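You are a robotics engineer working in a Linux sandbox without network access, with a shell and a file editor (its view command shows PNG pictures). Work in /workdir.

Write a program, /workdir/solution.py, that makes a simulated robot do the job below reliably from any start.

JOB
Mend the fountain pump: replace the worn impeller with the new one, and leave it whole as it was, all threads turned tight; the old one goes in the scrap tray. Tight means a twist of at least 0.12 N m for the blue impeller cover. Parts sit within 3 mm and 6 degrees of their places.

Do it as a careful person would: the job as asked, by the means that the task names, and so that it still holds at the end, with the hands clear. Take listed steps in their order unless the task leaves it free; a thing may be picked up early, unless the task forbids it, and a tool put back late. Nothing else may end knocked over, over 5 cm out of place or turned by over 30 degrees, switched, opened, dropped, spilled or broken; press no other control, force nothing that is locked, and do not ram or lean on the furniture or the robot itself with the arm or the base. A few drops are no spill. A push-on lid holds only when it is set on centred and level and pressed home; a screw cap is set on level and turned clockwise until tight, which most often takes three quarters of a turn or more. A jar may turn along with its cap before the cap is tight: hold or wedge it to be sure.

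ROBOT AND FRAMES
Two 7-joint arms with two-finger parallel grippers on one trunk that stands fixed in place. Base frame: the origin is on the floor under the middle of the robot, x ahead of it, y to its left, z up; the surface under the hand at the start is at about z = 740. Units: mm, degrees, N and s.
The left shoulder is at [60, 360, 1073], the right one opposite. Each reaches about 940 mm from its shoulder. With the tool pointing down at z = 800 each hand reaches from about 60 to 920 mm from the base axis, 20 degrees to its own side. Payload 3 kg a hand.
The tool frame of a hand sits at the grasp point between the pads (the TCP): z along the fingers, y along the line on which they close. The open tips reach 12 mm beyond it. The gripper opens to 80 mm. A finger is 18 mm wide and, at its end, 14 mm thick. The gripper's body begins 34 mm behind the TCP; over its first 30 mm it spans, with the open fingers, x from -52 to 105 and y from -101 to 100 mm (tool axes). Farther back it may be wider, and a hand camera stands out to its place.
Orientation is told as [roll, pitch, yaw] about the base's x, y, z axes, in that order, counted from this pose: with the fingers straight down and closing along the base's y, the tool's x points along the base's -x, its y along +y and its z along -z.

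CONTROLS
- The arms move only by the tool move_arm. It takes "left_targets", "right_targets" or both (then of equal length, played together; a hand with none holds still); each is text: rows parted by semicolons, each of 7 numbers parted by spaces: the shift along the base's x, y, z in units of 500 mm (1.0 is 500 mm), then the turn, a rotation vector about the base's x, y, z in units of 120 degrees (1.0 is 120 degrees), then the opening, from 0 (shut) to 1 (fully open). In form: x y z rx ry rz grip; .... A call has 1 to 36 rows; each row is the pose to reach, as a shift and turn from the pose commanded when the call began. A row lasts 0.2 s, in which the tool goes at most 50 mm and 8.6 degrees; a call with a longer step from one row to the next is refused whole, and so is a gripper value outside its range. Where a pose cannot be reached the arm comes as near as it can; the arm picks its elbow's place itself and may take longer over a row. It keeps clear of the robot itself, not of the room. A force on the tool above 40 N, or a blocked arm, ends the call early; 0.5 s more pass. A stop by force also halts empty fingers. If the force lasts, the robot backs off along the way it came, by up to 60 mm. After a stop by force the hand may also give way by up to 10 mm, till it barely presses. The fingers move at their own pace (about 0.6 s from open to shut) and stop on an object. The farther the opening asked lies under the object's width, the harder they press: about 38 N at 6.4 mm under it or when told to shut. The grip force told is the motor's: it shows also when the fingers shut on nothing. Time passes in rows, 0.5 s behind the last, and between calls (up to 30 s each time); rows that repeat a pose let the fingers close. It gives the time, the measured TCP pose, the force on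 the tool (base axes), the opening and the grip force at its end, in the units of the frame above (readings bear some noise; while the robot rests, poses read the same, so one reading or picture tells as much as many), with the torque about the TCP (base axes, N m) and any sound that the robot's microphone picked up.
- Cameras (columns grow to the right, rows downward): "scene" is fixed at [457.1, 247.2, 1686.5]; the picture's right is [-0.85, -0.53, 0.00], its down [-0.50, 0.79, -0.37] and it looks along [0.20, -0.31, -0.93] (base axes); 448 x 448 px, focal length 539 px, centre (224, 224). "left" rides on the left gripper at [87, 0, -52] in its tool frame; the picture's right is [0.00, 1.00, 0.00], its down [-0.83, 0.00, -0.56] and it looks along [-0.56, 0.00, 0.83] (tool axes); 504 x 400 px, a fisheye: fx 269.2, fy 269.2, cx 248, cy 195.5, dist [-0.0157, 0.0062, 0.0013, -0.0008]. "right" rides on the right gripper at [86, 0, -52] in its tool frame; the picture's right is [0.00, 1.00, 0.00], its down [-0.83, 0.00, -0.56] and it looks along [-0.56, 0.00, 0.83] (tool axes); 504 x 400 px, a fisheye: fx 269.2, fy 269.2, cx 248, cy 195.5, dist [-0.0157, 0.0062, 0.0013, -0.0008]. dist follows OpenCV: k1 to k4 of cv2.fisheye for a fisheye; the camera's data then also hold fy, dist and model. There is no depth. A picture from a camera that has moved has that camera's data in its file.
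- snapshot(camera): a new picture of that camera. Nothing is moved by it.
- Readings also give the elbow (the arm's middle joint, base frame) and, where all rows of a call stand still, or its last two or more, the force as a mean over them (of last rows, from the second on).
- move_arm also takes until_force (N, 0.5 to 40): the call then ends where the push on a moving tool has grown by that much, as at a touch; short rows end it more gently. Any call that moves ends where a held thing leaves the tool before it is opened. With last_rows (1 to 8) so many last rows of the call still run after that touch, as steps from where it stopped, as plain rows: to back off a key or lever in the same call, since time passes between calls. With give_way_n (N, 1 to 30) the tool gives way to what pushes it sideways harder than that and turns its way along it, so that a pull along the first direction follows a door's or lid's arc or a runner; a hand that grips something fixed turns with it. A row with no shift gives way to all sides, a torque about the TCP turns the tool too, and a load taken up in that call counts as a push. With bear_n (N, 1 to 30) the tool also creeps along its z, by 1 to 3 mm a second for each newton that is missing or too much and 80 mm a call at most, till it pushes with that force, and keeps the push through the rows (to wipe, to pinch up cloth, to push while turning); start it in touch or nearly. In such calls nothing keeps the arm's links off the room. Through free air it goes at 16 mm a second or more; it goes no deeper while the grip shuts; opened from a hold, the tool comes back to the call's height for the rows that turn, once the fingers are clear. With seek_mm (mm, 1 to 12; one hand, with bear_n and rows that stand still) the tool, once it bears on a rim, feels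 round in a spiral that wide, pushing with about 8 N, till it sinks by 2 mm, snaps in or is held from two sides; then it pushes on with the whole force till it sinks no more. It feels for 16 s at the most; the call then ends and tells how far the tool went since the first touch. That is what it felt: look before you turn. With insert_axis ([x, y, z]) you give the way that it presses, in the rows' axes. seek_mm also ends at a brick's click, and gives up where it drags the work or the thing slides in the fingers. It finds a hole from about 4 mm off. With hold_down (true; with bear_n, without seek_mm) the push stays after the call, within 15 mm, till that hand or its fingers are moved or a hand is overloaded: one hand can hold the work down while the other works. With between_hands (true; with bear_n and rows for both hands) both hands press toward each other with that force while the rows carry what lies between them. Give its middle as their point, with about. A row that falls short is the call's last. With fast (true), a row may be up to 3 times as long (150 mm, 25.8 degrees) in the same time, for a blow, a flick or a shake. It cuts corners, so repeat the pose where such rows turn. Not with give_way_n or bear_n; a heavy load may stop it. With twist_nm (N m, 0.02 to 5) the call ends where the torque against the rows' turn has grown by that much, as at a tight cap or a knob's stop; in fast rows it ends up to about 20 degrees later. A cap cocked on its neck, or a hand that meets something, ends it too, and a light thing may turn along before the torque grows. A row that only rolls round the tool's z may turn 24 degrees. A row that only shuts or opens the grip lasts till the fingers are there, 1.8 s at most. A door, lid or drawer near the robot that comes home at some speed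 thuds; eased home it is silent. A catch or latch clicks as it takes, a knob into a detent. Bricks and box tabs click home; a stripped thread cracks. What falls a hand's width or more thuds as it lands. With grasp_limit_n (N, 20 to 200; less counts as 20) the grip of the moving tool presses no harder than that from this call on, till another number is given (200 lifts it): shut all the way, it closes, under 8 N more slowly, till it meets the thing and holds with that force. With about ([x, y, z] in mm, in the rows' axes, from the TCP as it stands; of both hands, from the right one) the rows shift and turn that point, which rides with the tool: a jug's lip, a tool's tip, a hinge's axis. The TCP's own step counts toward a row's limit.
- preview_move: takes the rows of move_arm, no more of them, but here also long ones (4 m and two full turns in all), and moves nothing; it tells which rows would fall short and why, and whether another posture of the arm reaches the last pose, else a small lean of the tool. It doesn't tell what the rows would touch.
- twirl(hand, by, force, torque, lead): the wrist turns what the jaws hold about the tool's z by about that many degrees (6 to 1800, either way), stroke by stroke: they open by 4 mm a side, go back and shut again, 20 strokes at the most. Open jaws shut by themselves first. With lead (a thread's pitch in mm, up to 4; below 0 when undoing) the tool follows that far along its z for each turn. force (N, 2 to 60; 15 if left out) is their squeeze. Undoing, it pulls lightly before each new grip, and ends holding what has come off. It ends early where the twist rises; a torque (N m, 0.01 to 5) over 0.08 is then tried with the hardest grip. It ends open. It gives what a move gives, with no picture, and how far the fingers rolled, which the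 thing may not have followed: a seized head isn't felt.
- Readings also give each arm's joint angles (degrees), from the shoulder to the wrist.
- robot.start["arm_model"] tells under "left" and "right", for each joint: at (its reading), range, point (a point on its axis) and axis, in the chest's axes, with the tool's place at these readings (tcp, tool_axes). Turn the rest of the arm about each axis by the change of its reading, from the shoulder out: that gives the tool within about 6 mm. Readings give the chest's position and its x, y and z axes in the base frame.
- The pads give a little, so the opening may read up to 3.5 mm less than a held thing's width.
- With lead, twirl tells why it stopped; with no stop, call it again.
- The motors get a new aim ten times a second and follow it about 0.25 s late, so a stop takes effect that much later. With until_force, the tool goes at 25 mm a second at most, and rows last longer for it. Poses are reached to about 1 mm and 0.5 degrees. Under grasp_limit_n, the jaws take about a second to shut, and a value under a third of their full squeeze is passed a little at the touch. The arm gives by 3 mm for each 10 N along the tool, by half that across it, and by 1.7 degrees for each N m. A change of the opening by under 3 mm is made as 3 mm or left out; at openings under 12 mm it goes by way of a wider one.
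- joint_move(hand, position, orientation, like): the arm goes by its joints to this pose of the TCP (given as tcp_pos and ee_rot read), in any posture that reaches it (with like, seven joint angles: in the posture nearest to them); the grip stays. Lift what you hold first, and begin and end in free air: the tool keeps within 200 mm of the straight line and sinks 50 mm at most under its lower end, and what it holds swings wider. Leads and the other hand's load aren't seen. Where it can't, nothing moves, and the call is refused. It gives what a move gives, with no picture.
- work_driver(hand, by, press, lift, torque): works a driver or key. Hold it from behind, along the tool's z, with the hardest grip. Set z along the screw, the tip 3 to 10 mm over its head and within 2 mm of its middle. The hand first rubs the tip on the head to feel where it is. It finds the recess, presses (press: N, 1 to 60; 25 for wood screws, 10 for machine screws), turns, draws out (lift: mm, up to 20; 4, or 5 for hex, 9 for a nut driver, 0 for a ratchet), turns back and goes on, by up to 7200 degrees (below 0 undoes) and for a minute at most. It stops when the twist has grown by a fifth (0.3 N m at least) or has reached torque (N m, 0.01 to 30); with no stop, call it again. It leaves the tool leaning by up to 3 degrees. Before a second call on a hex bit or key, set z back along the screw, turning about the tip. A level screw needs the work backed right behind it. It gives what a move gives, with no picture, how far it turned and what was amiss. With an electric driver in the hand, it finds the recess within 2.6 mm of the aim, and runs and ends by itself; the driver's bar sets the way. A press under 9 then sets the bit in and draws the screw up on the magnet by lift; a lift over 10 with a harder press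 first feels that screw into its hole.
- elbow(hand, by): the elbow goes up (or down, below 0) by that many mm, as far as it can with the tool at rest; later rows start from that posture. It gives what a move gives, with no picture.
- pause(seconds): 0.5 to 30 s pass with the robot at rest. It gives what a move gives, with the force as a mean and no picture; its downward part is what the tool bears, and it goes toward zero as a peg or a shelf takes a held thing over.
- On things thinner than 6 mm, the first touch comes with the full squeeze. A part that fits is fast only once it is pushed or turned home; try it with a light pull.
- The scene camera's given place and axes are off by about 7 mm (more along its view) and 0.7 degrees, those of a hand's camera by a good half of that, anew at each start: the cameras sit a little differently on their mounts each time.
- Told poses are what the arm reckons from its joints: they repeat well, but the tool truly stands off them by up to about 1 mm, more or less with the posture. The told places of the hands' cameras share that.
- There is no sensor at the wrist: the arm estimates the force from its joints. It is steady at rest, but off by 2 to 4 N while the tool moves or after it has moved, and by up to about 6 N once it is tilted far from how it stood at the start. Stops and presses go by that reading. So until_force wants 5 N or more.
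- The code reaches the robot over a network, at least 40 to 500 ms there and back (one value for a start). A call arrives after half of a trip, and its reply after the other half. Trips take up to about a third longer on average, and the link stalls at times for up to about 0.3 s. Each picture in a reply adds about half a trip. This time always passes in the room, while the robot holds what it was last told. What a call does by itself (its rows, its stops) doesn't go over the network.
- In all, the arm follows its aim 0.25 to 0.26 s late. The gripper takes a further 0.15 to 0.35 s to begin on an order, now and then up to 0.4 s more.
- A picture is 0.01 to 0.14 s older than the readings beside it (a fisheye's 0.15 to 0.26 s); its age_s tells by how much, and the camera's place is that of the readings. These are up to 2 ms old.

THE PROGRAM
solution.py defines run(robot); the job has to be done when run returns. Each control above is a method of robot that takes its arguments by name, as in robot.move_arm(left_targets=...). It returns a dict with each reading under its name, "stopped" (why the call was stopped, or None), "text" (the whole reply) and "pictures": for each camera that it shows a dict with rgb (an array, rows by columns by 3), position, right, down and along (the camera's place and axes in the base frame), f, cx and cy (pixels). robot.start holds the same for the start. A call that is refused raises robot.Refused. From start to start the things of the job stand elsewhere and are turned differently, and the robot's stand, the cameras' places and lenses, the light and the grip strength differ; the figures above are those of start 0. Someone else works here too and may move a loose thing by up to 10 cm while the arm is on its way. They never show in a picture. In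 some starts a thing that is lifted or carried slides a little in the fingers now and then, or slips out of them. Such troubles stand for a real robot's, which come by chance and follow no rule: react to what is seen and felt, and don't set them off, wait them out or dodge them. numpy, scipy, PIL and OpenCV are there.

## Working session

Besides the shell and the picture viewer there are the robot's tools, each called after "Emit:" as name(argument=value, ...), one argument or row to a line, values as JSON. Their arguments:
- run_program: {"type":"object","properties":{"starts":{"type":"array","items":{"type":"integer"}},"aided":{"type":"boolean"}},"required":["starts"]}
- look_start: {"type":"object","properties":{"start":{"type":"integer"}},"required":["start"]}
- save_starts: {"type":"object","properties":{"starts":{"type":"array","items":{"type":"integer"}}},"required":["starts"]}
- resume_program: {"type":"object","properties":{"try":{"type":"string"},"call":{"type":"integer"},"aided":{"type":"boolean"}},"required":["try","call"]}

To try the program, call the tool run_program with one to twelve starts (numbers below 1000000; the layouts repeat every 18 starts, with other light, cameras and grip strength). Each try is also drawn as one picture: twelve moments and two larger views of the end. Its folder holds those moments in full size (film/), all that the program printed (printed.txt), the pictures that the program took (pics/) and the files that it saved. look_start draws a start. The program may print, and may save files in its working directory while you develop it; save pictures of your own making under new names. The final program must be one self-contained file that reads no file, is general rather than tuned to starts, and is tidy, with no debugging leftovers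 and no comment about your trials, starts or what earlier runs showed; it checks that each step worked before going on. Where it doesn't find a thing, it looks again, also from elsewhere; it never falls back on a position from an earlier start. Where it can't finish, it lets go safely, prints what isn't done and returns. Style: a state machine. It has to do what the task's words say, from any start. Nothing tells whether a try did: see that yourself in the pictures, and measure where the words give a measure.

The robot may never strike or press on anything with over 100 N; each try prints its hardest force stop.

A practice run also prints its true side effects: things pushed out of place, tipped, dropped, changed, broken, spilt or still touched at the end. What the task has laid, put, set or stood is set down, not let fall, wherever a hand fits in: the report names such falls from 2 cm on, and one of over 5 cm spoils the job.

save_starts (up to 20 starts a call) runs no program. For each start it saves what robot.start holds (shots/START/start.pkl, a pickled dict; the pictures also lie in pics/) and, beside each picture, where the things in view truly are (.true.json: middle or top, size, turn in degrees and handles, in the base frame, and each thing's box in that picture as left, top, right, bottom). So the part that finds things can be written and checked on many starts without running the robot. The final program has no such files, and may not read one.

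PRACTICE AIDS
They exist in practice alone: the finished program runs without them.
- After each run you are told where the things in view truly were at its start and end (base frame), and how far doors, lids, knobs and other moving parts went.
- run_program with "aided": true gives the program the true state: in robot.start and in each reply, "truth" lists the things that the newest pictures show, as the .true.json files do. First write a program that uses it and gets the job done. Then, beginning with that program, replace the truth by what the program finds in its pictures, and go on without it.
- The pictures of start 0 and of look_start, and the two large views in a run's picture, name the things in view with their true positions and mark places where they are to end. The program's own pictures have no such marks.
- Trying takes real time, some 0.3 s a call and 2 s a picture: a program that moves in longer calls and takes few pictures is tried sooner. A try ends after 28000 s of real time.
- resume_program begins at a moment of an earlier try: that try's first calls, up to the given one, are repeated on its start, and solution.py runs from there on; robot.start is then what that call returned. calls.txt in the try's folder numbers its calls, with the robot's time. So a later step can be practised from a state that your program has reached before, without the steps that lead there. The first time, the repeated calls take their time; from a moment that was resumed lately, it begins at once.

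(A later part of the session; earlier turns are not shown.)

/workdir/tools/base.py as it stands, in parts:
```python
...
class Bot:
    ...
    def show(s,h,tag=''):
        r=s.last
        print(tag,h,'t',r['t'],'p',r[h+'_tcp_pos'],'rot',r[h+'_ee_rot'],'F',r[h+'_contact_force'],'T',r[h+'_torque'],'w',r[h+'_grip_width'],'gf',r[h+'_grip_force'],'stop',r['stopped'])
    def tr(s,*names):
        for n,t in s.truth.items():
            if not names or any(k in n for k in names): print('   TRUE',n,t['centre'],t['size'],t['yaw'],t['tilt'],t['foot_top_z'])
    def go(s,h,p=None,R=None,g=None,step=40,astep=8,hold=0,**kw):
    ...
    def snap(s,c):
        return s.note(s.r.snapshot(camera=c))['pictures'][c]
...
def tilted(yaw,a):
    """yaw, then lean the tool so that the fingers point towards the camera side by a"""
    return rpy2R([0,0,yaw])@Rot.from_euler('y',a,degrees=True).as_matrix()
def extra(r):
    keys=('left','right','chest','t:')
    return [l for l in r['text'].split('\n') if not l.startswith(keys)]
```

```bash
cd /workdir; cat runs/011_start0/printed.txt | cut -c1-150 | sed 's/stop None//' | grep -v '^\[\]'; tail -1 runs/011_start0/calls.txt
```

```text
[1.5, 0] left t 175.5 p [480.7, 40.2, 866.7] rot [0.3, -0.4, -47.6] F [0.7, 1.1, -0.8] T [-0.07, -0.04, -0.11] w 0.0 gf 29.9 
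    left t 180.1 p [480.7, 39.4, 824.6] rot [0.3, -0.4, -47.7] F [0.1, -0.2, 1.9] T [-0.04, 0.01, -0.11] w 0.0 gf 29.2 stop stopped in row 19 (left ha
["stopped in row 19 (left hand): the force on the tool changed by as much as was asked; the commanded pose now lies on the row's line, as far along as
   TRUE new impeller [694.0, 44.0, 755.0] [30.0, 30.0, 66.0] -141.0 81 [732.0, 778.0]
[-1.5, 0] left t 182.0 p [477.8, 40.6, 865.8] rot [0.3, -0.4, -47.6] F [-0.1, -0.6, -1.6] T [0.1, -0.21, -0.11] w 0.0 gf 29.5 
    left t 186.3 p [477.6, 40.7, 825.3] rot [0.2, -0.4, -47.7] F [-1.9, 0.7, 1.5] T [-0.18, -0.15, -0.1] w 0.0 gf 29.2 stop stopped in row 19 (left ha
["stopped in row 19 (left hand): the force on the tool changed by as much as was asked; the commanded pose now lies on the row's line, as far along as
   TRUE new impeller [694.0, 44.0, 755.0] [30.0, 30.0, 66.0] -141.0 81 [732.0, 778.0]
[0, 1.5] left t 188.2 p [478.7, 41.9, 865.7] rot [0.3, -0.4, -47.6] F [1.0, 0.6, -2.0] T [-0.02, 0.09, -0.1] w 0.0 gf 29.5 
    left t 192.6 p [479.0, 41.3, 825.1] rot [0.3, -0.3, -47.6] F [-0.8, -0.3, 0.6] T [0.19, -0.15, 0.14] w 0.0 gf 29.1 stop stopped in row 19 (left ha
["stopped in row 19 (left hand): the force on the tool changed by as much as was asked; the commanded pose now lies on the row's line, as far along as
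   TRUE new impeller [694.0, 44.0, 755.0] [30.0, 30.0, 66.0] -141.0 81 [732.0, 778.0]
[0, -1.5] left t 194.5 p [479.7, 39.3, 866.0] rot [0.3, -0.4, -47.6] F [-0.9, 0.1, -2.0] T [-0.05, -0.17, 0.07] w 0.0 gf 29.6 
    left t 198.9 p [479.3, 39.0, 824.5] rot [0.3, -0.4, -47.6] F [-0.5, -0.7, -0.2] T [0.0, 0.06, 0.1] w 0.0 gf 29.4 stop stopped in row 19 (left hand
["stopped in row 19 (left hand): the force on the tool changed by as much as was asked; the commanded pose now lies on the row's line, as far along as
   TRUE new impeller [694.0, 44.0, 755.0] [30.0, 30.0, 66.0] -141.0 81 [732.0, 778.0]
[2.5, 0] left t 200.8 p [481.2, 40.3, 866.0] rot [0.3, -0.4, -47.6] F [0.2, 0.6, -2.0] T [-0.06, 0.05, 0.04] w 0.0 gf 30.0 
    left t 205.2 p [481.6, 40.1, 825.1] rot [0.3, -0.4, -47.7] F [-0.3, -0.3, 1.0] T [0.04, 0.05, -0.02] w 0.0 gf 29.3 stop stopped in row 19 (left ha
["stopped in row 19 (left hand): the force on the tool changed by as much as was asked; the commanded pose now lies on the row's line, as far along as
   TRUE new impeller [694.0, 44.0, 755.0] [30.0, 30.0, 66.0] -141.0 81 [732.0, 778.0]
[0, 2.5] left t 207.1 p [479.7, 43.1, 865.7] rot [0.3, -0.4, -47.6] F [0.5, 0.4, -2.4] T [0.13, -0.1, -0.05] w 0.0 gf 29.8 
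    left t 211.5 p [479.6, 43.0, 825.3] rot [0.3, -0.4, -47.6] F [1.0, 0.2, 1.0] T [-0.12, 0.04, -0.07] w 0.0 gf 29.5 stop stopped in row 19 (left han
["stopped in row 19 (left hand): the force on the tool changed by as much as was asked; the commanded pose now lies on the row's line, as far along as
   TRUE new impeller [694.0, 44.0, 755.0] [30.0, 30.0, 66.0] -141.0 81 [732.0, 778.0]
[0, -2.5] left t 213.4 p [479.0, 37.7, 865.6] rot [0.3, -0.4, -47.6] F [-0.1, 1.2, -1.0] T [-0.05, -0.12, -0.1] w 0.0 gf 29.3 
    left t 217.7 p [478.8, 37.7, 819.9] rot [0.3, -0.4, -47.6] F [0.6, 1.9, 1.3] T [-0.14, -0.01, -0.11] w 0.0 gf 29.5 
   TRUE new impeller [694.0, 44.0, 755.0] [30.0, 30.0, 66.0] -141.0 81 [732.0, 778.0]
[0, 0] left t 219.6 p [478.6, 39.8, 866.0] rot [0.3, -0.4, -47.6] F [-0.8, -0.1, -1.0] T [0.16, -0.31, 0.1] w 0.0 gf 29.6 
    left t 224.1 p [478.8, 40.0, 824.9] rot [0.3, -0.4, -47.7] F [-0.2, -0.2, 2.2] T [0.12, 0.09, -0.03] w 0.0 gf 29.6 stop stopped in row 19 (left ha
["stopped in row 19 (left hand): the force on the tool changed by as much as was asked; the commanded pose now lies on the row's line, as far along as
   TRUE new impeller [694.0, 44.0, 755.0] [30.0, 30.0, 66.0] -141.0 81 [732.0, 778.0]
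   TRUE new impeller [694.0, 44.0, 755.0] [30.0, 30.0, 66.0] -141.0 81 [732.0, 778.0]
grip left t 232.3 p [419.6, 321.2, 756.2] rot [0.3, -0.4, -47.6] F [-0.4, -0.2, -0.4] T [0.18, -0.2, 0.04] w 46.7 gf 37.9 
   TRUE blue impeller cover [479.0, 39.0, 855.0] [48.0, 48.0, 24.0] 76.0 0 [843.0, 867.0]
[1.5, 0] left t 237.2 p [480.4, 39.7, 836.4] rot [0.3, -0.4, -47.7] F [-0.1, -0.4, -1.0] T [0.08, -0.05, -0.03] w 46.7 gf 37.8 
    left t 239.1 p [481.1, 39.9, 828.4] rot [0.3, -0.4, -47.7] F [0.2, 1.0, 0.2] T [-0.15, 0.11, 0.04] w 46.7 gf 38.5 stop stopped in row 6 (left hand
["stopped in row 6 (left hand): the force on the tool changed by as much as was asked; the commanded pose now lies on the row's line, as far along as 
   TRUE blue impeller cover [481.0, 40.0, 824.0] [48.0, 48.0, 24.0] 76.0 0 [812.0, 836.0]
  up left t 240.3 p [480.8, 40.7, 836.6] rot [0.3, -0.4, -47.6] F [0.5, 0.2, -1.7] T [-0.05, 0.05, -0.09] w 46.7 gf 37.8 
[0, 1.5] left t 241.3 p [478.9, 41.6, 836.6] rot [0.3, -0.4, -47.7] F [0.6, 0.2, -1.1] T [0.03, 0.01, -0.11] w 46.7 gf 37.9 
    left t 243.1 p [479.6, 41.6, 828.5] rot [0.3, -0.4, -47.6] F [0.2, -0.1, -0.4] T [0.08, 0.06, -0.16] w 46.7 gf 37.7 stop stopped in row 6 (left ha
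["stopped in row 6 (left hand): the force on the tool changed by as much as was asked; the commanded pose now lies on the row's line, as far along as 
   TRUE blue impeller cover [479.0, 41.0, 824.0] [48.0, 48.0, 24.0] 76.0 0 [812.0, 836.0]
  up left t 244.3 p [479.2, 42.4, 836.0] rot [0.3, -0.4, -47.6] F [1.1, -0.8, -2.5] T [0.03, 0.14, -0.23] w 46.7 gf 38.0 
[0, -1.5] left t 245.3 p [478.2, 39.5, 836.0] rot [0.3, -0.4, -47.7] F [0.4, 0.7, -1.5] T [-0.13, 0.07, -0.17] w 46.7 gf 38.5 
    left t 247.2 p [478.8, 38.4, 827.4] rot [0.3, -0.4, -47.6] F [0.4, -0.1, -0.6] T [0.01, -0.14, -0.23] w 46.7 gf 38.1 stop stopped in row 7 (left h
["stopped in row 7 (left hand): the force on the tool changed by as much as was asked; the commanded pose now lies on the row's line, as far along as 
   TRUE blue impeller cover [479.0, 38.0, 823.0] [48.0, 48.0, 24.0] 76.0 0 [811.0, 835.0]
  up left t 248.4 p [479.2, 39.9, 836.5] rot [0.3, -0.4, -47.7] F [0.1, -0.4, -2.5] T [0.06, -0.03, -0.12] w 46.7 gf 37.8 
[2.5, 0] left t 249.3 p [481.2, 41.1, 836.4] rot [0.3, -0.4, -47.7] F [0.0, -0.5, -1.2] T [0.15, -0.03, -0.06] w 46.7 gf 37.5 
    left t 251.2 p [480.9, 40.8, 828.5] rot [0.3, -0.4, -47.6] F [-0.6, 0.3, 1.7] T [-0.01, 0.05, -0.02] w 46.7 gf 37.7 stop stopped in row 7 (left ha
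["stopped in row 7 (left hand): the force on the tool changed by as much as was asked; the commanded pose now lies on the row's line, as far along as 
   TRUE blue impeller cover [481.0, 40.0, 824.0] [48.0, 48.0, 24.0] 76.0 0 [812.0, 836.0]
  up left t 252.4 p [482.1, 40.5, 836.0] rot [0.3, -0.4, -47.6] F [0.5, -0.2, -1.5] T [0.02, 0.1, -0.09] w 46.7 gf 38.1 
[0, 2.5] left t 253.4 p [479.4, 42.2, 836.2] rot [0.3, -0.4, -47.7] F [1.0, -0.9, -0.7] T [0.1, 0.18, -0.11] w 46.7 gf 37.4 
    left t 255.2 p [480.1, 42.6, 828.6] rot [0.3, -0.4, -47.7] F [0.6, -0.8, 0.1] T [0.24, 0.17, -0.03] w 46.7 gf 37.0 stop stopped in row 6 (left han
["stopped in row 6 (left hand): the force on the tool changed by as much as was asked; the commanded pose now lies on the row's line, as far along as 
   TRUE blue impeller cover [480.0, 42.0, 824.0] [48.0, 48.0, 24.0] 76.0 0 [812.0, 836.0]
  up left t 256.4 p [478.6, 43.0, 835.6] rot [0.3, -0.4, -47.6] F [0.2, -0.1, -1.4] T [0.02, 0.04, -0.03] w 46.7 gf 37.5 
[0, -2.5] left t 257.4 p [478.8, 37.7, 835.6] rot [0.3, -0.4, -47.7] F [-0.3, 0.8, -1.0] T [0.1, -0.01, 0.01] w 46.7 gf 37.0 
    left t 259.9 p [478.4, 37.4, 819.2] rot [0.2, -0.4, -47.7] F [-0.8, -0.2, 2.4] T [0.11, 0.26, -0.04] w 46.7 gf 37.2 stop stopped in row 10 (left h
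["stopped in row 10 (left hand): the force on the tool changed by as much as was asked; the commanded pose now lies on the row's line, as far along as
   TRUE blue impeller cover [478.0, 37.0, 815.0] [48.0, 48.0, 24.0] 76.0 0 [803.0, 827.0]
  up left t 261.3 p [479.0, 38.0, 820.8] rot [0.3, -0.4, -47.6] F [-2.4, -0.3, 0.7] T [-0.14, 0.14, 0.0] w 46.7 gf 37.8 stop stopped in row 3 (left ha
[0, 0] left t 262.5 p [479.0, 39.9, 836.0] rot [0.3, -0.4, -47.7] F [0.1, 0.1, -2.1] T [0.04, 0.12, -0.12] w 46.7 gf 37.6 
    left t 265.1 p [478.6, 39.3, 819.2] rot [0.3, -0.4, -47.6] F [-0.1, -1.1, 1.7] T [0.08, 0.02, 0.1] w 46.7 gf 37.0 stop stopped in row 10 (left han
["stopped in row 10 (left hand): the force on the tool changed by as much as was asked; the commanded pose now lies on the row's line, as far along as
   TRUE blue impeller cover [479.0, 39.0, 815.0] [48.0, 48.0, 24.0] 76.0 0 [803.0, 827.0]
220 265.3 s snapshot
```

```bash
cd /workdir; cat tools/base.py > solution.py; cat >> solution.py <<'E'
def run(robot):
    b=Bot(robot); T=b.truth; h='left'; b.g={'left':0,'right':0}
    W=np.array([478.4,38.4,0.]); yaw=-90
    z=819.0
    b.go(h,W+[0,0,z],[0,0,-45],hold=1)
    for s in range(5):
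        z-=0.75
        r=b.go(h,W+[0,0,z],R=[0,0,yaw-45],astep=6,twist_nm=0.3); b.show(h,'turn'); print(extra(r))
        b.snap('right'); b.tr('cover')
        b.go(h,g=0.72); b.go(h,R=[0,0,yaw+45],astep=20); b.go(h,g=0)
    for k in range(1,46):
        r=b.go(h,W+[0,0,z-k*2/120],R=[0,0,yaw+45-2*k] if k<100 else None,hold=1); b.show(h,k); print(extra(r), r['right_torque'], r['right_contact_force'],r['right_ee_rot'])
    b.snap('right'); b.tr('cover','pump')
    z-=.75
    b.go(h,g=0.72); b.go(h,R=[0,0,yaw+45],astep=20); b.go(h,g=0)
    for k in range(1,30):
        r=b.go(h,W+[0,0,z-k*2/120],R=[0,0,yaw+45-2*k],hold=1); b.show(h,k); print(extra(r), r['right_torque'], r['right_contact_force'],r['right_ee_rot'])
        if k%3==0: b.snap('right'); b.tr('cover','pump')
        if abs(r['left_torque'][2])>1.5: break
E
```

```text
(no output)
```

Emit:
resume_program(
  try="011_start0",
  call=220,
  aided=true,
)

```text
start 0: the program ran to its end; ended at 386 s after 113 calls; force stops 0; side effects: fp body is still touched; fp cover is still touched; picture: runs/012_start0/film.png
truly, at the start (base frame, mm): fountain pump middle [624.0, 87.0, 784.0], turned -93.0 degrees; new impeller middle [717.0, 59.0, 773.0], turned -88.0 degrees; blue impeller cover middle [625.0, 109.0, 810.0], turned -93.0 degrees; grey strainer cage middle [625.0, 109.0, 819.0], turned -93.0 degrees; scrap tray top [655.0, -156.0, 744.0], turned -77.0 degrees; scrap tray middle [655.0, -156.0, 757.0], turned -77.0 degrees; leaflet middle [938.0, -19.0, 873.0], turned -91.0 degrees
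truly, at the end (base frame, mm): fountain pump middle [479.0, 16.0, 784.0], turned -91.0 degrees; new impeller middle [694.0, 44.0, 755.0], turned -141.0 degrees; blue impeller cover middle [479.0, 39.0, 810.0], turned -106.0 degrees; grey strainer cage middle [420.0, 221.0, 761.0], turned -90.0 degrees; worn impeller middle [519.0, 200.0, 773.0], turned -90.0 degrees; scrap tray top [655.0, -156.0, 744.0], turned -77.0 degrees; scrap tray middle [655.0, -156.0, 757.0], turned -77.0 degrees
04, 0.43] w 47.2 gf 37.6 stop None
[] [-0.08, -0.01, -0.29] [-2.8, -1.0, 2.4] [0.0, 74.9, -91.0]
20 left t 376.6 p [479.5, 39.2, 814.6] rot [0.2, 0.1, -84.2] F [2.0, 1.3, -0.9] T [0.2, -0.1, 0.4] w 47.2 gf 38.5 stop None
[] [0.09, 0.02, -0.3] [-2.9, -1.7, 2.0] [0.1, 74.9, -90.8]
21 left t 377.6 p [479.3, 39.3, 814.6] rot [0.0, -0.1, -86.3] F [3.1, 0.0, -1.2] T [0.18, -0.18, 0.45] w 47.2 gf 38.2 stop None
[] [0.1, -0.01, -0.26] [-2.9, -1.3, 2.6] [0.0, 74.9, -90.8]
   TRUE fountain pump [479.0, 16.0, 784.0] [113.0, 58.0, 88.0] -91.0 0 [740.0, 828.0]
   TRUE blue impeller cover [479.0, 38.0, 810.0] [48.0, 48.0, 24.0] -105.0 0 [798.0, 822.0]
22 left t 378.6 p [479.2, 39.1, 814.6] rot [0.2, 0.0, -88.3] F [2.3, 1.3, -0.2] T [0.09, 0.08, 0.33] w 47.0 gf 37.9 stop None
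[] [0.3, -0.05, -0.18] [-3.1, -1.6, 2.6] [0.1, 74.9, -90.5]
23 left t 379.6 p [479.1, 39.2, 814.6] rot [0.2, -0.1, -90.9] F [1.9, -0.6, -1.4] T [0.19, -0.05, 0.14] w 46.7 gf 38.0 stop None
[] [0.12, -0.02, -0.06] [-2.6, -0.8, 2.4] [0.3, 74.9, -90.2]
24 left t 380.6 p [479.0, 38.6, 814.6] rot [0.2, 0.0, -92.3] F [1.9, -0.3, -1.5] T [0.22, -0.13, 0.34] w 46.6 gf 37.5 stop None
[] [0.07, 0.06, -0.15] [-3.0, -1.3, 2.0] [0.3, 74.9, -90.4]
   TRUE fountain pump [479.0, 16.0, 784.0] [113.0, 58.0, 88.0] -91.0 0 [740.0, 828.0]
   TRUE blue impeller cover [479.0, 39.0, 810.0] [48.0, 48.0, 24.0] -105.0 0 [798.0, 822.0]
25 left t 381.7 p [479.2, 39.1, 814.6] rot [0.1, 0.0, -93.7] F [1.4, -1.0, -1.8] T [0.2, -0.04, 0.71] w 46.6 gf 38.6 stop None
[] [0.01, 0.03, -0.49] [-4.5, 0.4, 2.2] [0.0, 74.9, -91.1]
26 left t 382.6 p [479.5, 39.6, 814.6] rot [0.1, 0.0, -95.3] F [2.7, -0.6, -1.7] T [0.24, -0.08, 0.93] w 46.7 gf 37.9 stop None
[] [0.22, 0.14, -0.42] [-5.9, -0.6, 3.7] [0.0, 74.9, -91.4]
27 left t 383.6 p [479.7, 39.9, 814.6] rot [0.1, 0.0, -97.3] F [3.3, 0.5, -0.9] T [0.33, 0.01, 0.79] w 46.7 gf 38.3 stop None
[] [-0.26, 0.18, -0.49] [-5.4, -1.2, 4.4] [0.0, 74.9, -91.3]
   TRUE fountain pump [479.0, 16.0, 784.0] [113.0, 58.0, 88.0] -91.0 0 [740.0, 828.0]
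   TRUE blue impeller cover [479.0, 39.0, 810.0] [48.0, 48.0, 24.0] -106.0 0 [798.0, 822.0]
28 left t 384.7 p [479.7, 39.8, 814.6] rot [0.2, 0.0, -99.5] F [4.2, 0.1, -1.6] T [0.19, 0.03, 0.8] w 47.0 gf 38.3 stop None
[] [0.16, 0.05, -0.48] [-5.7, -0.6, 3.3] [0.0, 74.9, -91.3]
29 left t 385.6 p [479.6, 39.3, 814.7] rot [0.2, 0.0, -101.8] F [4.3, -0.4, -1.6] T [0.22, 0.13, 0.64] w 47.2 gf 38.2 stop None
[] [0.01, 0.03, -0.39] [-4.3, -0.5, 2.7] [0.0, 74.9, -91.1]
```

```bash
cd /workdir; cat runs/012_start0/printed.txt | cut -c1-130 | sed 's/stop None//; s/left t [0-9.]*//' | awk '/^\[\]/{printf " | %s\n",$0; next}{printf "\n%s",$0}' | grep -v '^$' | cut -c1-175; tail -1 runs/012_start0/calls.txt
```

```text
turn  p [479.0, 39.1, 818.4] rot [0.0, -0.2, -134.9] F [-1.8, 1.1, -0.1] T [-0.15, -0.1, 0.0] w 46.7 gf 37.4  | []
   TRUE blue impeller cover [479.0, 39.0, 814.0] [48.0, 48.0, 24.0] -11.0 0 [802.0, 826.0]
turn  p [478.9, 39.1, 817.5] rot [0.0, 0.1, -135.2] F [1.0, 0.6, -0.6] T [-0.08, 0.01, 0.03] w 46.7 gf 38.2  | []
   TRUE blue impeller cover [478.0, 39.0, 813.0] [48.0, 48.0, 24.0] -102.0 0 [801.0, 825.0]
turn  p [479.0, 39.0, 816.7] rot [0.1, 0.0, -134.9] F [-0.9, 0.1, -0.3] T [0.02, -0.1, 0.13] w 46.7 gf 38.1  | []
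   TRUE blue impeller cover [478.0, 39.0, 812.0] [48.0, 48.0, 24.0] 168.0 0 [800.0, 824.0]
turn  p [478.6, 39.0, 815.9] rot [-0.1, 0.1, -135.1] F [0.3, 0.9, -0.1] T [-0.05, -0.02, 0.01] w 46.7 gf 37.7 stop Non | []
   TRUE blue impeller cover [478.0, 39.0, 812.0] [48.0, 48.0, 24.0] 78.0 0 [800.0, 824.0]
turn  p [478.6, 38.6, 814.8] rot [0.0, 0.2, -135.2] F [0.4, -0.2, -0.6] T [0.16, 0.1, 0.0] w 46.6 gf 38.3  | []
   TRUE blue impeller cover [479.0, 39.0, 811.0] [48.0, 48.0, 24.0] -12.0 0 [799.0, 823.0]
1  p [478.4, 39.2, 815.2] rot [0.1, 0.0, -46.9] F [0.8, 0.0, -0.8] T [0.09, 0.18, -0.11] w 46.6 gf 38.2  | [] [0.05, -0.03, -0.15] [-4.1, -1.0, 3.0] [0.0, 75.0, -90.3]
2  p [478.4, 39.2, 815.1] rot [0.1, 0.0, -48.7] F [1.8, -0.2, -1.9] T [0.22, 0.25, -0.13] w 46.6 gf 38.4  | [] [0.01, 0.06, -0.15] [-4.2, -0.9, 2.8] [0.1, 75.0, -90.2]
3  p [478.4, 39.2, 815.1] rot [0.1, 0.0, -50.9] F [0.5, -0.5, -1.7] T [0.25, 0.27, -0.05] w 46.6 gf 37.9  | [] [0.08, 0.05, -0.14] [-4.4, -1.2, 3.1] [0.1, 75.0, -90.2]
4  p [478.4, 39.2, 815.1] rot [0.1, 0.0, -52.9] F [0.9, -0.5, -1.5] T [0.19, 0.25, -0.09] w 46.6 gf 38.0  | [] [0.04, -0.02, -0.13] [-4.2, -0.9, 3.0] [0.0, 75.0, -90.2]
5  p [478.4, 39.2, 815.1] rot [0.1, 0.0, -54.7] F [0.5, -0.1, -1.2] T [0.25, 0.22, -0.09] w 46.6 gf 38.0  | [] [0.04, -0.01, -0.12] [-4.2, -0.9, 2.9] [0.0, 75.0, -90.3]
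6  p [478.4, 39.2, 815.1] rot [0.1, 0.0, -57.0] F [0.3, 0.5, -1.1] T [0.07, 0.13, -0.09] w 46.6 gf 37.5  | [] [0.06, 0.14, -0.13] [-4.1, -1.0, 2.6] [0.1, 75.0, -90.2]
7  p [478.5, 39.2, 815.0] rot [0.1, 0.0, -59.0] F [0.7, 0.1, -1.9] T [0.06, 0.13, -0.08] w 46.6 gf 38.0  | [] [0.05, 0.12, -0.11] [-4.4, -1.1, 2.8] [0.1, 75.0, -90.2]
8  p [478.5, 39.2, 815.0] rot [0.1, 0.0, -60.8] F [0.0, -0.2, -2.2] T [0.09, 0.03, -0.04] w 46.6 gf 37.9  | [] [0.03, -0.01, -0.13] [-4.2, -0.9, 2.8] [0.0, 75.0, -90.3]
9  p [478.5, 39.2, 815.0] rot [0.1, 0.0, -62.9] F [0.1, 0.3, -1.5] T [0.08, 0.09, 0.0] w 46.6 gf 38.0  | [] [0.03, -0.01, -0.13] [-4.3, -1.1, 3.0] [0.0, 75.0, -90.3]
10  p [478.5, 39.2, 815.0] rot [0.1, 0.0, -64.9] F [1.0, 0.7, -1.8] T [0.07, 0.17, -0.03] w 46.6 gf 38.7  | [] [0.05, 0.13, -0.12] [-4.1, -1.2, 2.8] [0.1, 75.0, -90.2]
11  p [478.5, 39.2, 815.0] rot [0.2, 0.0, -66.8] F [1.6, 0.2, -1.4] T [-0.03, 0.11, -0.01] w 46.6 gf 37.5  | [] [-0.01, 0.05, -0.12] [-4.1, -1.1, 2.8] [0.1, 75.0, -90.2]
12  p [478.6, 39.2, 815.0] rot [0.2, 0.0, -68.9] F [0.7, 0.5, -1.1] T [-0.01, 0.05, -0.03] w 46.6 gf 38.1  | [] [0.04, -0.02, -0.12] [-4.2, -1.2, 2.9] [0.0, 75.0, -90.3]
13  p [478.6, 39.2, 814.9] rot [0.2, 0.0, -70.9] F [0.3, -0.1, -0.3] T [0.06, 0.05, -0.01] w 46.6 gf 37.7  | [] [0.03, 0.0, -0.13] [-4.3, -1.4, 2.7] [0.0, 75.0, -90.3]
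14  p [478.6, 39.2, 814.9] rot [0.2, 0.0, -73.1] F [0.1, -0.2, -0.3] T [0.06, -0.07, 0.01] w 46.6 gf 37.9  | [] [0.03, -0.04, -0.15] [-4.3, -1.2, 3.0] [0.0, 75.0, -90.3]
15  p [478.6, 39.2, 814.9] rot [0.2, 0.0, -74.9] F [0.3, 0.7, -0.6] T [-0.12, -0.16, 0.08] w 46.6 gf 38.1  | [] [0.02, -0.02, -0.15] [-4.3, -1.2, 2.7] [0.1, 75.0, -90.2]
16  p [478.6, 39.2, 814.9] rot [0.2, 0.0, -76.9] F [0.4, 0.8, -0.5] T [-0.08, -0.17, 0.13] w 46.6 gf 38.4  | [] [0.0, -0.03, -0.15] [-4.3, -1.2, 2.9] [0.1, 75.0, -90.2]
17  p [478.6, 39.2, 814.8] rot [0.2, 0.0, -78.7] F [0.0, 0.6, -0.2] T [-0.15, 0.01, 0.08] w 46.6 gf 37.3  | [] [0.02, 0.01, -0.15] [-4.6, -1.3, 2.5] [0.0, 75.0, -90.3]
18  p [478.7, 39.2, 814.8] rot [0.2, 0.0, -80.7] F [0.5, 0.6, 0.0] T [-0.2, -0.04, 0.08] w 46.6 gf 38.3  | [] [0.02, 0.0, -0.13] [-4.5, -1.4, 2.9] [0.0, 75.0, -90.2]
19  p [478.7, 39.3, 814.8] rot [0.2, 0.0, -82.9] F [0.2, 0.8, -0.5] T [-0.1, -0.08, 0.05] w 46.6 gf 38.2  | [] [0.03, 0.0, -0.15] [-4.5, -1.4, 2.8] [0.0, 75.0, -90.3]
20  p [478.7, 39.3, 814.8] rot [0.2, 0.0, -84.7] F [0.4, 0.4, -0.1] T [-0.11, -0.02, 0.12] w 46.6 gf 37.9  | [] [0.03, -0.03, -0.14] [-4.6, -1.4, 2.9] [0.0, 75.0, -90.3]
21  p [478.6, 39.5, 814.8] rot [0.2, 0.0, -86.9] F [1.0, -0.4, -0.9] T [-0.05, 0.01, 0.1] w 46.6 gf 38.8  | [] [0.0, 0.03, -0.13] [-4.7, -0.9, 3.2] [0.0, 75.0, -90.3]
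22  p [478.7, 39.4, 814.7] rot [0.2, 0.0, -88.9] F [0.2, 0.2, -0.8] T [-0.09, 0.16, 0.17] w 46.6 gf 37.9  | [] [0.04, 0.02, -0.11] [-4.5, -0.9, 2.8] [0.1, 75.0, -90.2]
23  p [478.7, 39.6, 814.7] rot [0.2, 0.0, -90.8] F [0.7, -0.1, -1.2] T [-0.05, 0.19, 0.28] w 46.6 gf 38.4  | [] [0.01, 0.03, -0.11] [-4.6, -0.5, 3.3] [0.0, 75.0, -90.2]
24  p [478.7, 39.6, 814.7] rot [0.2, -0.1, -92.8] F [1.1, -0.6, -0.6] T [-0.04, 0.24, 0.18] w 46.6 gf 37.8  | [] [0.0, 0.03, -0.11] [-4.7, -0.4, 3.4] [0.0, 75.0, -90.2]
25  p [478.8, 39.7, 814.7] rot [0.2, -0.1, -95.0] F [0.3, -0.2, -0.6] T [-0.01, 0.17, 0.23] w 46.6 gf 37.9  | [] [0.02, 0.04, -0.12] [-4.6, -0.4, 3.2] [0.0, 74.9, -90.3]
26  p [478.8, 39.7, 814.7] rot [0.2, -0.1, -96.8] F [0.8, 0.0, -1.3] T [-0.03, 0.23, 0.25] w 46.6 gf 38.3  | [] [0.0, 0.04, -0.1] [-4.4, -0.2, 3.4] [0.0, 75.0, -90.3]
27  p [478.4, 39.4, 814.7] rot [0.2, 0.0, -99.0] F [1.9, 1.2, -1.0] T [0.02, 0.16, 0.16] w 46.6 gf 38.1  | [] [0.1, -0.01, -0.03] [-5.0, -0.9, 2.7] [0.0, 75.0, -90.2]
28  p [478.5, 39.4, 814.7] rot [0.2, 0.0, -100.9] F [1.5, 0.5, -0.8] T [-0.03, 0.16, 0.18] w 46.6 gf 38.2  | [] [0.07, -0.02, -0.02] [-4.9, -0.6, 2.7] [0.0, 75.0, -90.1]
29  p [478.7, 39.6, 814.7] rot [0.2, -0.1, -102.8] F [0.8, 0.0, -0.3] T [0.0, 0.16, 0.15] w 46.6 gf 37.8  | [] [0.04, 0.0, -0.05] [-4.4, -0.2, 2.9] [0.0, 74.9, -90.2]
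30  p [478.8, 39.6, 814.7] rot [0.2, 0.0, -104.7] F [0.7, 0.2, -0.2] T [-0.05, 0.11, 0.02] w 46.6 gf 37.9  | [] [0.06, -0.01, -0.06] [-4.1, 0.0, 2.8] [0.0, 74.9, -90.2]
31  p [478.7, 39.5, 814.7] rot [0.2, 0.0, -107.1] F [0.3, 0.3, 0.2] T [-0.1, 0.21, -0.08] w 46.6 gf 38.0  | [] [0.01, -0.01, -0.09] [-4.5, -0.4, 3.3] [0.0, 74.9, -90.2]
32  p [478.8, 39.6, 814.7] rot [0.2, 0.0, -108.9] F [0.2, 0.1, -0.4] T [-0.04, 0.17, -0.15] w 46.6 gf 38.4  | [] [0.02, 0.0, -0.11] [-4.4, -0.2, 3.2] [0.0, 75.0, -90.2]
33  p [478.9, 39.6, 814.6] rot [0.2, -0.1, -111.1] F [0.3, -0.4, -0.9] T [0.0, 0.15, -0.07] w 46.6 gf 37.7  | [] [0.02, 0.01, -0.11] [-4.2, 0.1, 3.2] [0.0, 75.0, -90.3]
34  p [478.8, 39.6, 814.6] rot [0.2, 0.0, -113.1] F [0.2, -0.2, -0.7] T [0.01, 0.13, -0.08] w 46.6 gf 37.5  | [] [0.05, 0.09, -0.16] [-3.9, -0.8, 3.1] [0.0, 74.9, -90.3]
35  p [478.6, 39.4, 814.6] rot [0.2, 0.0, -114.9] F [2.1, 0.9, -0.8] T [0.1, 0.22, -0.03] w 46.6 gf 38.3  | [] [0.04, 0.05, -0.16] [-5.1, -1.0, 3.0] [0.1, 75.0, -90.1]
36  p [478.8, 39.4, 814.6] rot [0.2, 0.0, -116.8] F [1.5, -0.2, -0.7] T [0.11, 0.16, 0.08] w 46.6 gf 37.9  | [] [0.02, 0.06, -0.18] [-4.6, -0.7, 2.6] [0.1, 75.0, -90.1]
37  p [478.9, 39.5, 814.5] rot [0.2, 0.0, -118.7] F [0.7, -0.1, -0.2] T [0.18, 0.13, 0.12] w 46.6 gf 37.9  | [] [0.03, 0.05, -0.2] [-4.5, -0.9, 2.9] [0.0, 74.9, -90.2]
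38  p [478.8, 39.4, 814.5] rot [0.2, 0.0, -120.8] F [2.6, 0.7, -0.2] T [0.34, 0.2, 0.14] w 46.6 gf 37.7  | [] [0.03, 0.04, -0.19] [-5.0, -1.1, 2.9] [0.2, 75.0, -90.1]
39  p [478.6, 39.4, 814.8] rot [0.2, 0.1, -122.5] F [3.2, 0.7, 0.0] T [0.28, 0.16, 0.19] w 46.6 gf 37.8  | [] [0.02, -0.03, -0.1] [-5.3, -1.1, 4.1] [0.3, 75.0, -89.9]
40  p [478.9, 39.5, 814.5] rot [0.2, 0.0, -124.8] F [2.5, 0.2, -0.7] T [0.19, 0.12, 0.19] w 46.6 gf 38.7  | [] [-0.03, 0.02, -0.12] [-4.6, -0.9, 2.8] [0.3, 75.0, -90.0]
41  p [478.6, 39.1, 814.7] rot [0.1, 0.2, -126.7] F [3.3, 0.7, -1.1] T [0.08, 0.08, 0.18] w 46.6 gf 37.9  | [] [0.0, 0.1, -0.03] [-4.7, -1.7, 4.0] [0.2, 75.1, -90.0]
42  p [478.5, 38.9, 814.5] rot [0.2, 0.1, -128.6] F [3.2, 1.3, -0.3] T [-0.01, 0.12, 0.13] w 46.6 gf 38.0  | [] [0.1, 0.08, -0.07] [-5.2, -2.3, 3.2] [0.4, 75.0, -89.9]
43  p [478.6, 39.1, 814.6] rot [0.2, 0.1, -130.8] F [2.9, 1.3, 0.1] T [-0.1, -0.03, 0.21] w 46.6 gf 37.5  | [] [0.03, 0.01, -0.14] [-5.6, -2.1, 3.5] [0.4, 75.0, -89.9]
44  p [478.8, 39.3, 814.6] rot [0.3, 0.1, -132.4] F [2.7, 0.8, -0.1] T [-0.11, 0.05, 0.17] w 46.6 gf 37.8  | [] [-0.05, -0.03, -0.16] [-5.2, -0.9, 3.9] [0.5, 75.0, -89.9]
45  p [478.7, 39.3, 814.6] rot [0.1, 0.1, -134.5] F [2.4, 0.8, 0.0] T [-0.18, -0.03, 0.24] w 46.6 gf 37.7  | [] [0.0, 0.0, -0.08] [-5.1, -0.8, 4.2] [0.3, 75.1, -90.0]
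   TRUE fountain pump [478.0, 16.0, 784.0] [113.0, 58.0, 88.0] -90.0 0 [740.0, 828.0]
   TRUE blue impeller cover [478.0, 39.0, 810.0] [48.0, 48.0, 24.0] -101.0 0 [798.0, 823.0]
1  p [478.7, 39.0, 814.6] rot [0.0, 0.0, -46.8] F [0.8, 0.0, -0.6] T [0.03, 0.07, 0.3] w 46.7 gf 38.4  | [] [-0.07, 0.1, -0.22] [-3.0, -0.5, 3.6] [0.0, 75.0, -90.4]
2  p [478.7, 39.0, 814.6] rot [0.0, 0.0, -48.6] F [0.7, -0.2, -0.7] T [0.09, 0.06, 0.38] w 46.7 gf 37.9  | [] [-0.05, 0.11, -0.24] [-3.4, -0.5, 3.5] [0.0, 75.0, -90.4]
3  p [479.0, 39.2, 814.6] rot [0.0, 0.0, -49.6] F [2.1, -0.6, -0.5] T [0.19, -0.05, 0.96] w 46.7 gf 37.9  | [] [-0.1, 0.03, -0.6] [-4.6, -0.7, 3.1] [0.0, 75.0, -91.2]
   TRUE fountain pump [478.0, 16.0, 784.0] [113.0, 58.0, 88.0] -91.0 0 [740.0, 828.0]
   TRUE blue impeller cover [479.0, 39.0, 810.0] [48.0, 48.0, 24.0] -106.0 0 [798.0, 822.0]
4  p [479.1, 39.5, 814.6] rot [0.0, 0.0, -51.3] F [2.6, 0.7, 0.3] T [0.22, 0.13, 0.82] w 46.7 gf 38.1  | [] [-0.3, -0.11, -0.59] [-4.5, 0.4, 3.5] [0.0, 75.0, -91.4]
5  p [478.9, 39.9, 814.5] rot [0.0, 0.0, -53.4] F [2.3, 0.6, -0.4] T [0.18, 0.14, 0.85] w 46.9 gf 37.6  | [] [-0.17, 0.02, -0.68] [-3.3, -0.4, 1.5] [0.0, 74.9, -91.4]
6  p [478.9, 39.6, 814.5] rot [0.0, 0.1, -55.8] F [2.1, 2.7, 0.6] T [0.21, 0.01, 0.77] w 47.0 gf 37.6  | [] [-0.24, 0.18, -0.6] [-3.1, -1.5, 2.4] [0.0, 74.9, -91.2]
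   TRUE fountain pump [479.0, 16.0, 784.0] [113.0, 58.0, 88.0] -91.0 0 [740.0, 828.0]
   TRUE blue impeller cover [479.0, 38.0, 810.0] [48.0, 48.0, 24.0] -106.0 0 [798.0, 822.0]
7  p [478.8, 39.7, 814.6] rot [0.1, 0.1, -57.9] F [2.8, 2.0, -0.6] T [0.24, 0.02, 0.7] w 47.2 gf 38.1  | [] [-0.23, -0.12, -0.47] [-3.3, -1.4, 3.5] [0.0, 74.9, -91.1]
8  p [478.7, 39.9, 814.6] rot [0.1, 0.1, -59.9] F [2.7, 2.0, -1.2] T [0.26, 0.12, 0.66] w 47.4 gf 38.0  | [] [-0.17, 0.0, -0.45] [-3.4, -1.1, 3.8] [0.0, 74.9, -91.0]
9  p [479.3, 39.3, 814.5] rot [0.1, 0.1, -62.2] F [0.3, 0.7, -0.7] T [0.25, -0.08, 0.48] w 47.2 gf 38.4  | [] [-0.09, 0.08, -0.35] [-2.3, -1.5, 2.1] [0.0, 74.9, -90.9]
   TRUE fountain pump [479.0, 16.0, 784.0] [113.0, 58.0, 88.0] -91.0 0 [740.0, 828.0]
   TRUE blue impeller cover [479.0, 38.0, 810.0] [48.0, 48.0, 24.0] -105.0 0 [798.0, 822.0]
10  p [479.1, 39.5, 814.5] rot [0.1, 0.1, -64.3] F [2.3, 1.1, 0.0] T [0.16, -0.08, 0.41] w 47.0 gf 38.2  | [] [0.02, 0.1, -0.35] [-2.1, -1.7, 1.7] [0.1, 74.9, -90.8]
11  p [478.9, 39.6, 814.5] rot [0.2, 0.1, -66.7] F [2.5, 1.5, -0.6] T [0.19, -0.08, 0.3] w 46.9 gf 38.5  | [] [-0.16, 0.02, -0.19] [-1.9, -1.9, 1.1] [0.2, 74.9, -90.3]
12  p [479.0, 39.5, 814.5] rot [-0.1, 0.1, -68.8] F [0.4, 0.2, -0.8] T [-0.03, -0.04, 0.2] w 46.7 gf 37.8  | [] [-0.06, 0.13, -0.1] [-1.5, -1.6, 2.1] [0.0, 74.9, -90.5]
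   TRUE fountain pump [479.0, 16.0, 784.0] [113.0, 58.0, 88.0] -91.0 0 [740.0, 828.0]
   TRUE blue impeller cover [479.0, 38.0, 810.0] [48.0, 48.0, 24.0] -105.0 0 [798.0, 822.0]
13  p [479.0, 39.8, 814.5] rot [0.0, 0.1, -70.0] F [1.5, 0.9, -1.0] T [-0.03, -0.04, 0.48] w 46.7 gf 38.2  | [] [-0.09, 0.12, -0.35] [-2.9, -0.7, 2.5] [0.1, 74.9, -90.9]
14  p [479.1, 40.0, 814.5] rot [0.0, 0.1, -71.6] F [2.3, 1.8, -0.5] T [-0.1, -0.06, 0.81] w 46.7 gf 37.6  | [] [0.02, 0.07, -0.62] [-3.5, -1.2, 1.6] [0.1, 74.9, -91.3]
15  p [479.5, 40.0, 814.5] rot [0.0, 0.2, -73.0] F [2.6, 0.8, -0.1] T [-0.12, -0.04, 0.92] w 46.7 gf 38.4  | [] [0.03, -0.02, -0.63] [-4.3, -1.4, 2.8] [0.0, 74.9, -91.5]
   TRUE fountain pump [479.0, 16.0, 784.0] [113.0, 58.0, 88.0] -92.0 0 [740.0, 828.0]
   TRUE blue impeller cover [480.0, 38.0, 810.0] [48.0, 48.0, 24.0] -106.0 0 [798.0, 822.0]
16  p [479.6, 40.0, 814.5] rot [0.0, 0.3, -75.7] F [-0.1, 2.2, 1.1] T [0.06, -0.24, 0.65] w 46.9 gf 37.4  | [] [-0.13, -0.07, -0.64] [-4.6, -1.7, 3.9] [0.0, 74.9, -91.4]
17  p [479.6, 40.2, 814.4] rot [0.1, 0.1, -77.6] F [2.1, 1.0, -0.1] T [0.12, -0.26, 0.64] w 47.0 gf 37.9  | [] [0.4, 0.1, -0.51] [-4.3, -2.4, 3.8] [0.0, 74.9, -91.3]
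18  p [479.4, 40.1, 814.5] rot [0.2, 0.1, -79.9] F [2.8, 0.6, -1.0] T [0.28, -0.24, 0.66] w 47.2 gf 38.0  | [] [0.09, 0.01, -0.42] [-3.6, -2.0, 1.8] [0.4, 74.9, -90.7]
   TRUE fountain pump [479.0, 16.0, 784.0] [113.0, 58.0, 88.0] -91.0 0 [740.0, 828.0]
   TRUE blue impeller cover [479.0, 38.0, 810.0] [48.0, 48.0, 24.0] -106.0 0 [798.0, 822.0]
19  p [479.5, 39.4, 814.6] rot [0.1, 0.1, -81.9] F [1.7, 1.3, -1.1] T [0.22, -0.04, 0.43] w 47.2 gf 37.6  | [] [-0.08, -0.01, -0.29] [-2.8, -1.0, 2.4] [0.0, 74.9, -91.0]
20  p [479.5, 39.2, 814.6] rot [0.2, 0.1, -84.2] F [2.0, 1.3, -0.9] T [0.2, -0.1, 0.4] w 47.2 gf 38.5  | [] [0.09, 0.02, -0.3] [-2.9, -1.7, 2.0] [0.1, 74.9, -90.8]
21  p [479.3, 39.3, 814.6] rot [0.0, -0.1, -86.3] F [3.1, 0.0, -1.2] T [0.18, -0.18, 0.45] w 47.2 gf 38.2  | [] [0.1, -0.01, -0.26] [-2.9, -1.3, 2.6] [0.0, 74.9, -90.8]
   TRUE fountain pump [479.0, 16.0, 784.0] [113.0, 58.0, 88.0] -91.0 0 [740.0, 828.0]
   TRUE blue impeller cover [479.0, 38.0, 810.0] [48.0, 48.0, 24.0] -105.0 0 [798.0, 822.0]
22  p [479.2, 39.1, 814.6] rot [0.2, 0.0, -88.3] F [2.3, 1.3, -0.2] T [0.09, 0.08, 0.33] w 47.0 gf 37.9  | [] [0.3, -0.05, -0.18] [-3.1, -1.6, 2.6] [0.1, 74.9, -90.5]
23  p [479.1, 39.2, 814.6] rot [0.2, -0.1, -90.9] F [1.9, -0.6, -1.4] T [0.19, -0.05, 0.14] w 46.7 gf 38.0  | [] [0.12, -0.02, -0.06] [-2.6, -0.8, 2.4] [0.3, 74.9, -90.2]
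24  p [479.0, 38.6, 814.6] rot [0.2, 0.0, -92.3] F [1.9, -0.3, -1.5] T [0.22, -0.13, 0.34] w 46.6 gf 37.5  | [] [0.07, 0.06, -0.15] [-3.0, -1.3, 2.0] [0.3, 74.9, -90.4]
   TRUE fountain pump [479.0, 16.0, 784.0] [113.0, 58.0, 88.0] -91.0 0 [740.0, 828.0]
   TRUE blue impeller cover [479.0, 39.0, 810.0] [48.0, 48.0, 24.0] -105.0 0 [798.0, 822.0]
25  p [479.2, 39.1, 814.6] rot [0.1, 0.0, -93.7] F [1.4, -1.0, -1.8] T [0.2, -0.04, 0.71] w 46.6 gf 38.6  | [] [0.01, 0.03, -0.49] [-4.5, 0.4, 2.2] [0.0, 74.9, -91.1]
26  p [479.5, 39.6, 814.6] rot [0.1, 0.0, -95.3] F [2.7, -0.6, -1.7] T [0.24, -0.08, 0.93] w 46.7 gf 37.9  | [] [0.22, 0.14, -0.42] [-5.9, -0.6, 3.7] [0.0, 74.9, -91.4]
27  p [479.7, 39.9, 814.6] rot [0.1, 0.0, -97.3] F [3.3, 0.5, -0.9] T [0.33, 0.01, 0.79] w 46.7 gf 38.3  | [] [-0.26, 0.18, -0.49] [-5.4, -1.2, 4.4] [0.0, 74.9, -91.3]
   TRUE fountain pump [479.0, 16.0, 784.0] [113.0, 58.0, 88.0] -91.0 0 [740.0, 828.0]
   TRUE blue impeller cover [479.0, 39.0, 810.0] [48.0, 48.0, 24.0] -106.0 0 [798.0, 822.0]
28  p [479.7, 39.8, 814.6] rot [0.2, 0.0, -99.5] F [4.2, 0.1, -1.6] T [0.19, 0.03, 0.8] w 47.0 gf 38.3  | [] [0.16, 0.05, -0.48] [-5.7, -0.6, 3.3] [0.0, 74.9, -91.3]
29  p [479.6, 39.3, 814.7] rot [0.2, 0.0, -101.8] F [4.3, -0.4, -1.6] T [0.22, 0.13, 0.64] w 47.2 gf 38.2  | [] [0.01, 0.03, -0.39] [-4.3, -0.5, 2.7] [0.0, 74.9, -91.1]
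333 385.6 s move_arm
```

```bash
cd /workdir
cat tools/base.py > solution.py; cat >> solution.py <<'E'
def run(robot):
    b=Bot(robot); T=b.truth; h='left'; b.g={'left':0,'right':0}
    W=np.array([479.,39.,0.]); yaw=-90
    b.go(h,g=0.72); b.go(h,W+[0,0,880],[0,0,yaw]); b.snap(h); b.snap('right')
    V=np.array([420,221,0.])
    b.go(h,V+[0,0,880],g=1); b.go(h,V+[0,0,769],step=20); b.go(h,g=0); b.show(h,'grip'); b.go(h,V+[0,0,870])
    b.go(h,W+[0,0,870]); b.snap(h); b.snap('right'); b.tr('cage','cover')
    for d in ([3,0],[0,3],[-2,0],[0,-2],[1,0],[0,0]):
        P=W+[d[0],d[1],0]
        b.go(h,P+[0,0,858],step=10,hold=1); b.show(h,str(d))
        r=b.go(h,P+[0,0,820],step=2,until_force=6); b.show(h,'   '); print(extra(r)[1:])
        b.snap(h); b.snap('right'); b.tr('cage')
        if d!=[0,0]: b.go(h,P+[0,0,858],step=5,until_force=10); b.show(h,'  up')
    for k in range(10):
        r=b.go(h,b.p[h]-[0,0,1.2],hold=1); b.show(h,'press'); print(extra(r))
        if r['left_contact_force'][2]>30: break
    b.snap(h); b.snap('right'); b.tr('cage')
    print(robot.preview_move(left_targets='0 0 0.2 0 0 0 0; 1.5 0 0.2 0 0 0 0'))
    print(robot.preview_move(left_targets='0 0 0.2 0 0 0 0; 0.1 0 0.2 0 0 0 0'))
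E
```

```text
(no output)
```

Emit:
resume_program(
  try="012_start0",
  call=290,
  aided=true,
)

```text
start 0: the program ran to its end; ended at 402 s after 54 calls; force stops 0; side effects: fp body is still touched; fp cage is still touched; picture: runs/013_start0/film.png
truly, at the start (base frame, mm): fountain pump middle [624.0, 87.0, 784.0], turned -93.0 degrees; new impeller middle [717.0, 59.0, 773.0], turned -88.0 degrees; blue impeller cover middle [625.0, 109.0, 810.0], turned -93.0 degrees; grey strainer cage middle [625.0, 109.0, 819.0], turned -93.0 degrees; scrap tray top [655.0, -156.0, 744.0], turned -77.0 degrees; scrap tray middle [655.0, -156.0, 757.0], turned -77.0 degrees; leaflet middle [938.0, -19.0, 873.0], turned -91.0 degrees
truly, at the end (base frame, mm): fountain pump middle [478.0, 16.0, 784.0], turned -90.0 degrees; new impeller middle [694.0, 44.0, 755.0], turned -141.0 degrees; blue impeller cover middle [478.0, 38.0, 810.0], turned -99.0 degrees; grey strainer cage middle [479.0, 39.0, 825.0], turned -90.0 degrees; worn impeller middle [519.0, 200.0, 773.0], turned -90.0 degrees; scrap tray top [655.0, -156.0, 744.0], turned -77.0 degrees; scrap tray middle [655.0, -156.0, 757.0], turned -77.0 degrees
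57.9 gf 37.5 stop None
[]
   TRUE grey strainer cage [479.0, 39.0, 825.0] [58.0, 58.0, 42.0] -90.0 0 [804.0, 846.0]
{'stopped': None, 'text': 'left hand would fall short: row 2 (row 2: the arm is stretched; short by 433.0 mm and 0.0 degrees; no clear posture reaches the last pose from here)', 'left hand would fall short': 'row 2 (row 2: the arm is stretched; short by 433.0 mm and 0.0 degrees; no clear posture reaches the last pose from here)', 'truth': [{'name': 'fountain pump', 'centre': [478.0, 16.0, 784.0], 'size': [113.0, 58.0, 88.0], 'yaw': -90.0, 'tilt': 0, 'foot_top_z': [740.0, 828.0]}, {'name': 'new impeller', 'centre': [694.0, 44.0, 755.0], 'size': [30.0, 30.0, 66.0], 'yaw': -141.0, 'tilt': 81, 'foot_top_z': [732.0, 778.0]}, {'name': 'blue impeller cover', 'centre': [478.0, 38.0, 810.0], 'size': [48.0, 48.0, 24.0], 'yaw': -99.0, 'tilt': 0, 'foot_top_z': [798.0, 822.0]}, {'name': 'grey strainer cage', 'centre': [479.0, 39.0, 825.0], 'size': [58.0, 58.0, 42.0], 'yaw': -90.0, 'tilt': 0, 'foot_top_z': [804.0, 846.0]}, {'name': 'worn impeller', 'centre': [519.0, 200.0, 773.0], 'size': [30.0, 30.0, 66.0], 'yaw': -90.0, 'tilt': 0, 'foot_top_z': [740.0, 806.0]}, {'name': 'scrap tray', 'top': [655.0, -156.0, 744.0], 'size': [128.0, 98.0], 'yaw': -77.0}, {'name': 'scrap tray', 'centre': [655.0, -156.0, 757.0], 'size': [140.0, 110.0, 34.0], 'yaw': -77.0, 'tilt': 0, 'foot_top_z': [740.0, 774.0]}], 'pictures': {}}
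{'stopped': None, 'text': 'every row is in reach', 'every row is in reach': '', 'truth': [{'name': 'fountain pump', 'centre': [478.0, 16.0, 784.0], 'size': [113.0, 58.0, 88.0], 'yaw': -90.0, 'tilt': 0, 'foot_top_z': [740.0, 828.0]}, {'name': 'new impeller', 'centre': [694.0, 44.0, 755.0], 'size': [30.0, 30.0, 66.0], 'yaw': -141.0, 'tilt': 81, 'foot_top_z': [732.0, 778.0]}, {'name': 'blue impeller cover', 'centre': [478.0, 38.0, 810.0], 'size': [48.0, 48.0, 24.0], 'yaw': -99.0, 'tilt': 0, 'foot_top_z': [798.0, 822.0]}, {'name': 'grey strainer cage', 'centre': [479.0, 39.0, 825.0], 'size': [58.0, 58.0, 42.0], 'yaw': -90.0, 'tilt': 0, 'foot_top_z': [804.0, 846.0]}, {'name': 'worn impeller', 'centre': [519.0, 200.0, 773.0], 'size': [30.0, 30.0, 66.0], 'yaw': -90.0, 'tilt': 0, 'foot_top_z': [740.0, 806.0]}, {'name': 'scrap tray', 'top': [655.0, -156.0, 744.0], 'size': [128.0, 98.0], 'yaw': -77.0}, {'name': 'scrap tray', 'centre': [655.0, -156.0, 757.0], 'size': [140.0, 110.0, 34.0], 'yaw': -77.0, 'tilt': 0, 'foot_top_z': [740.0, 774.0]}], 'pictures': {}}
```

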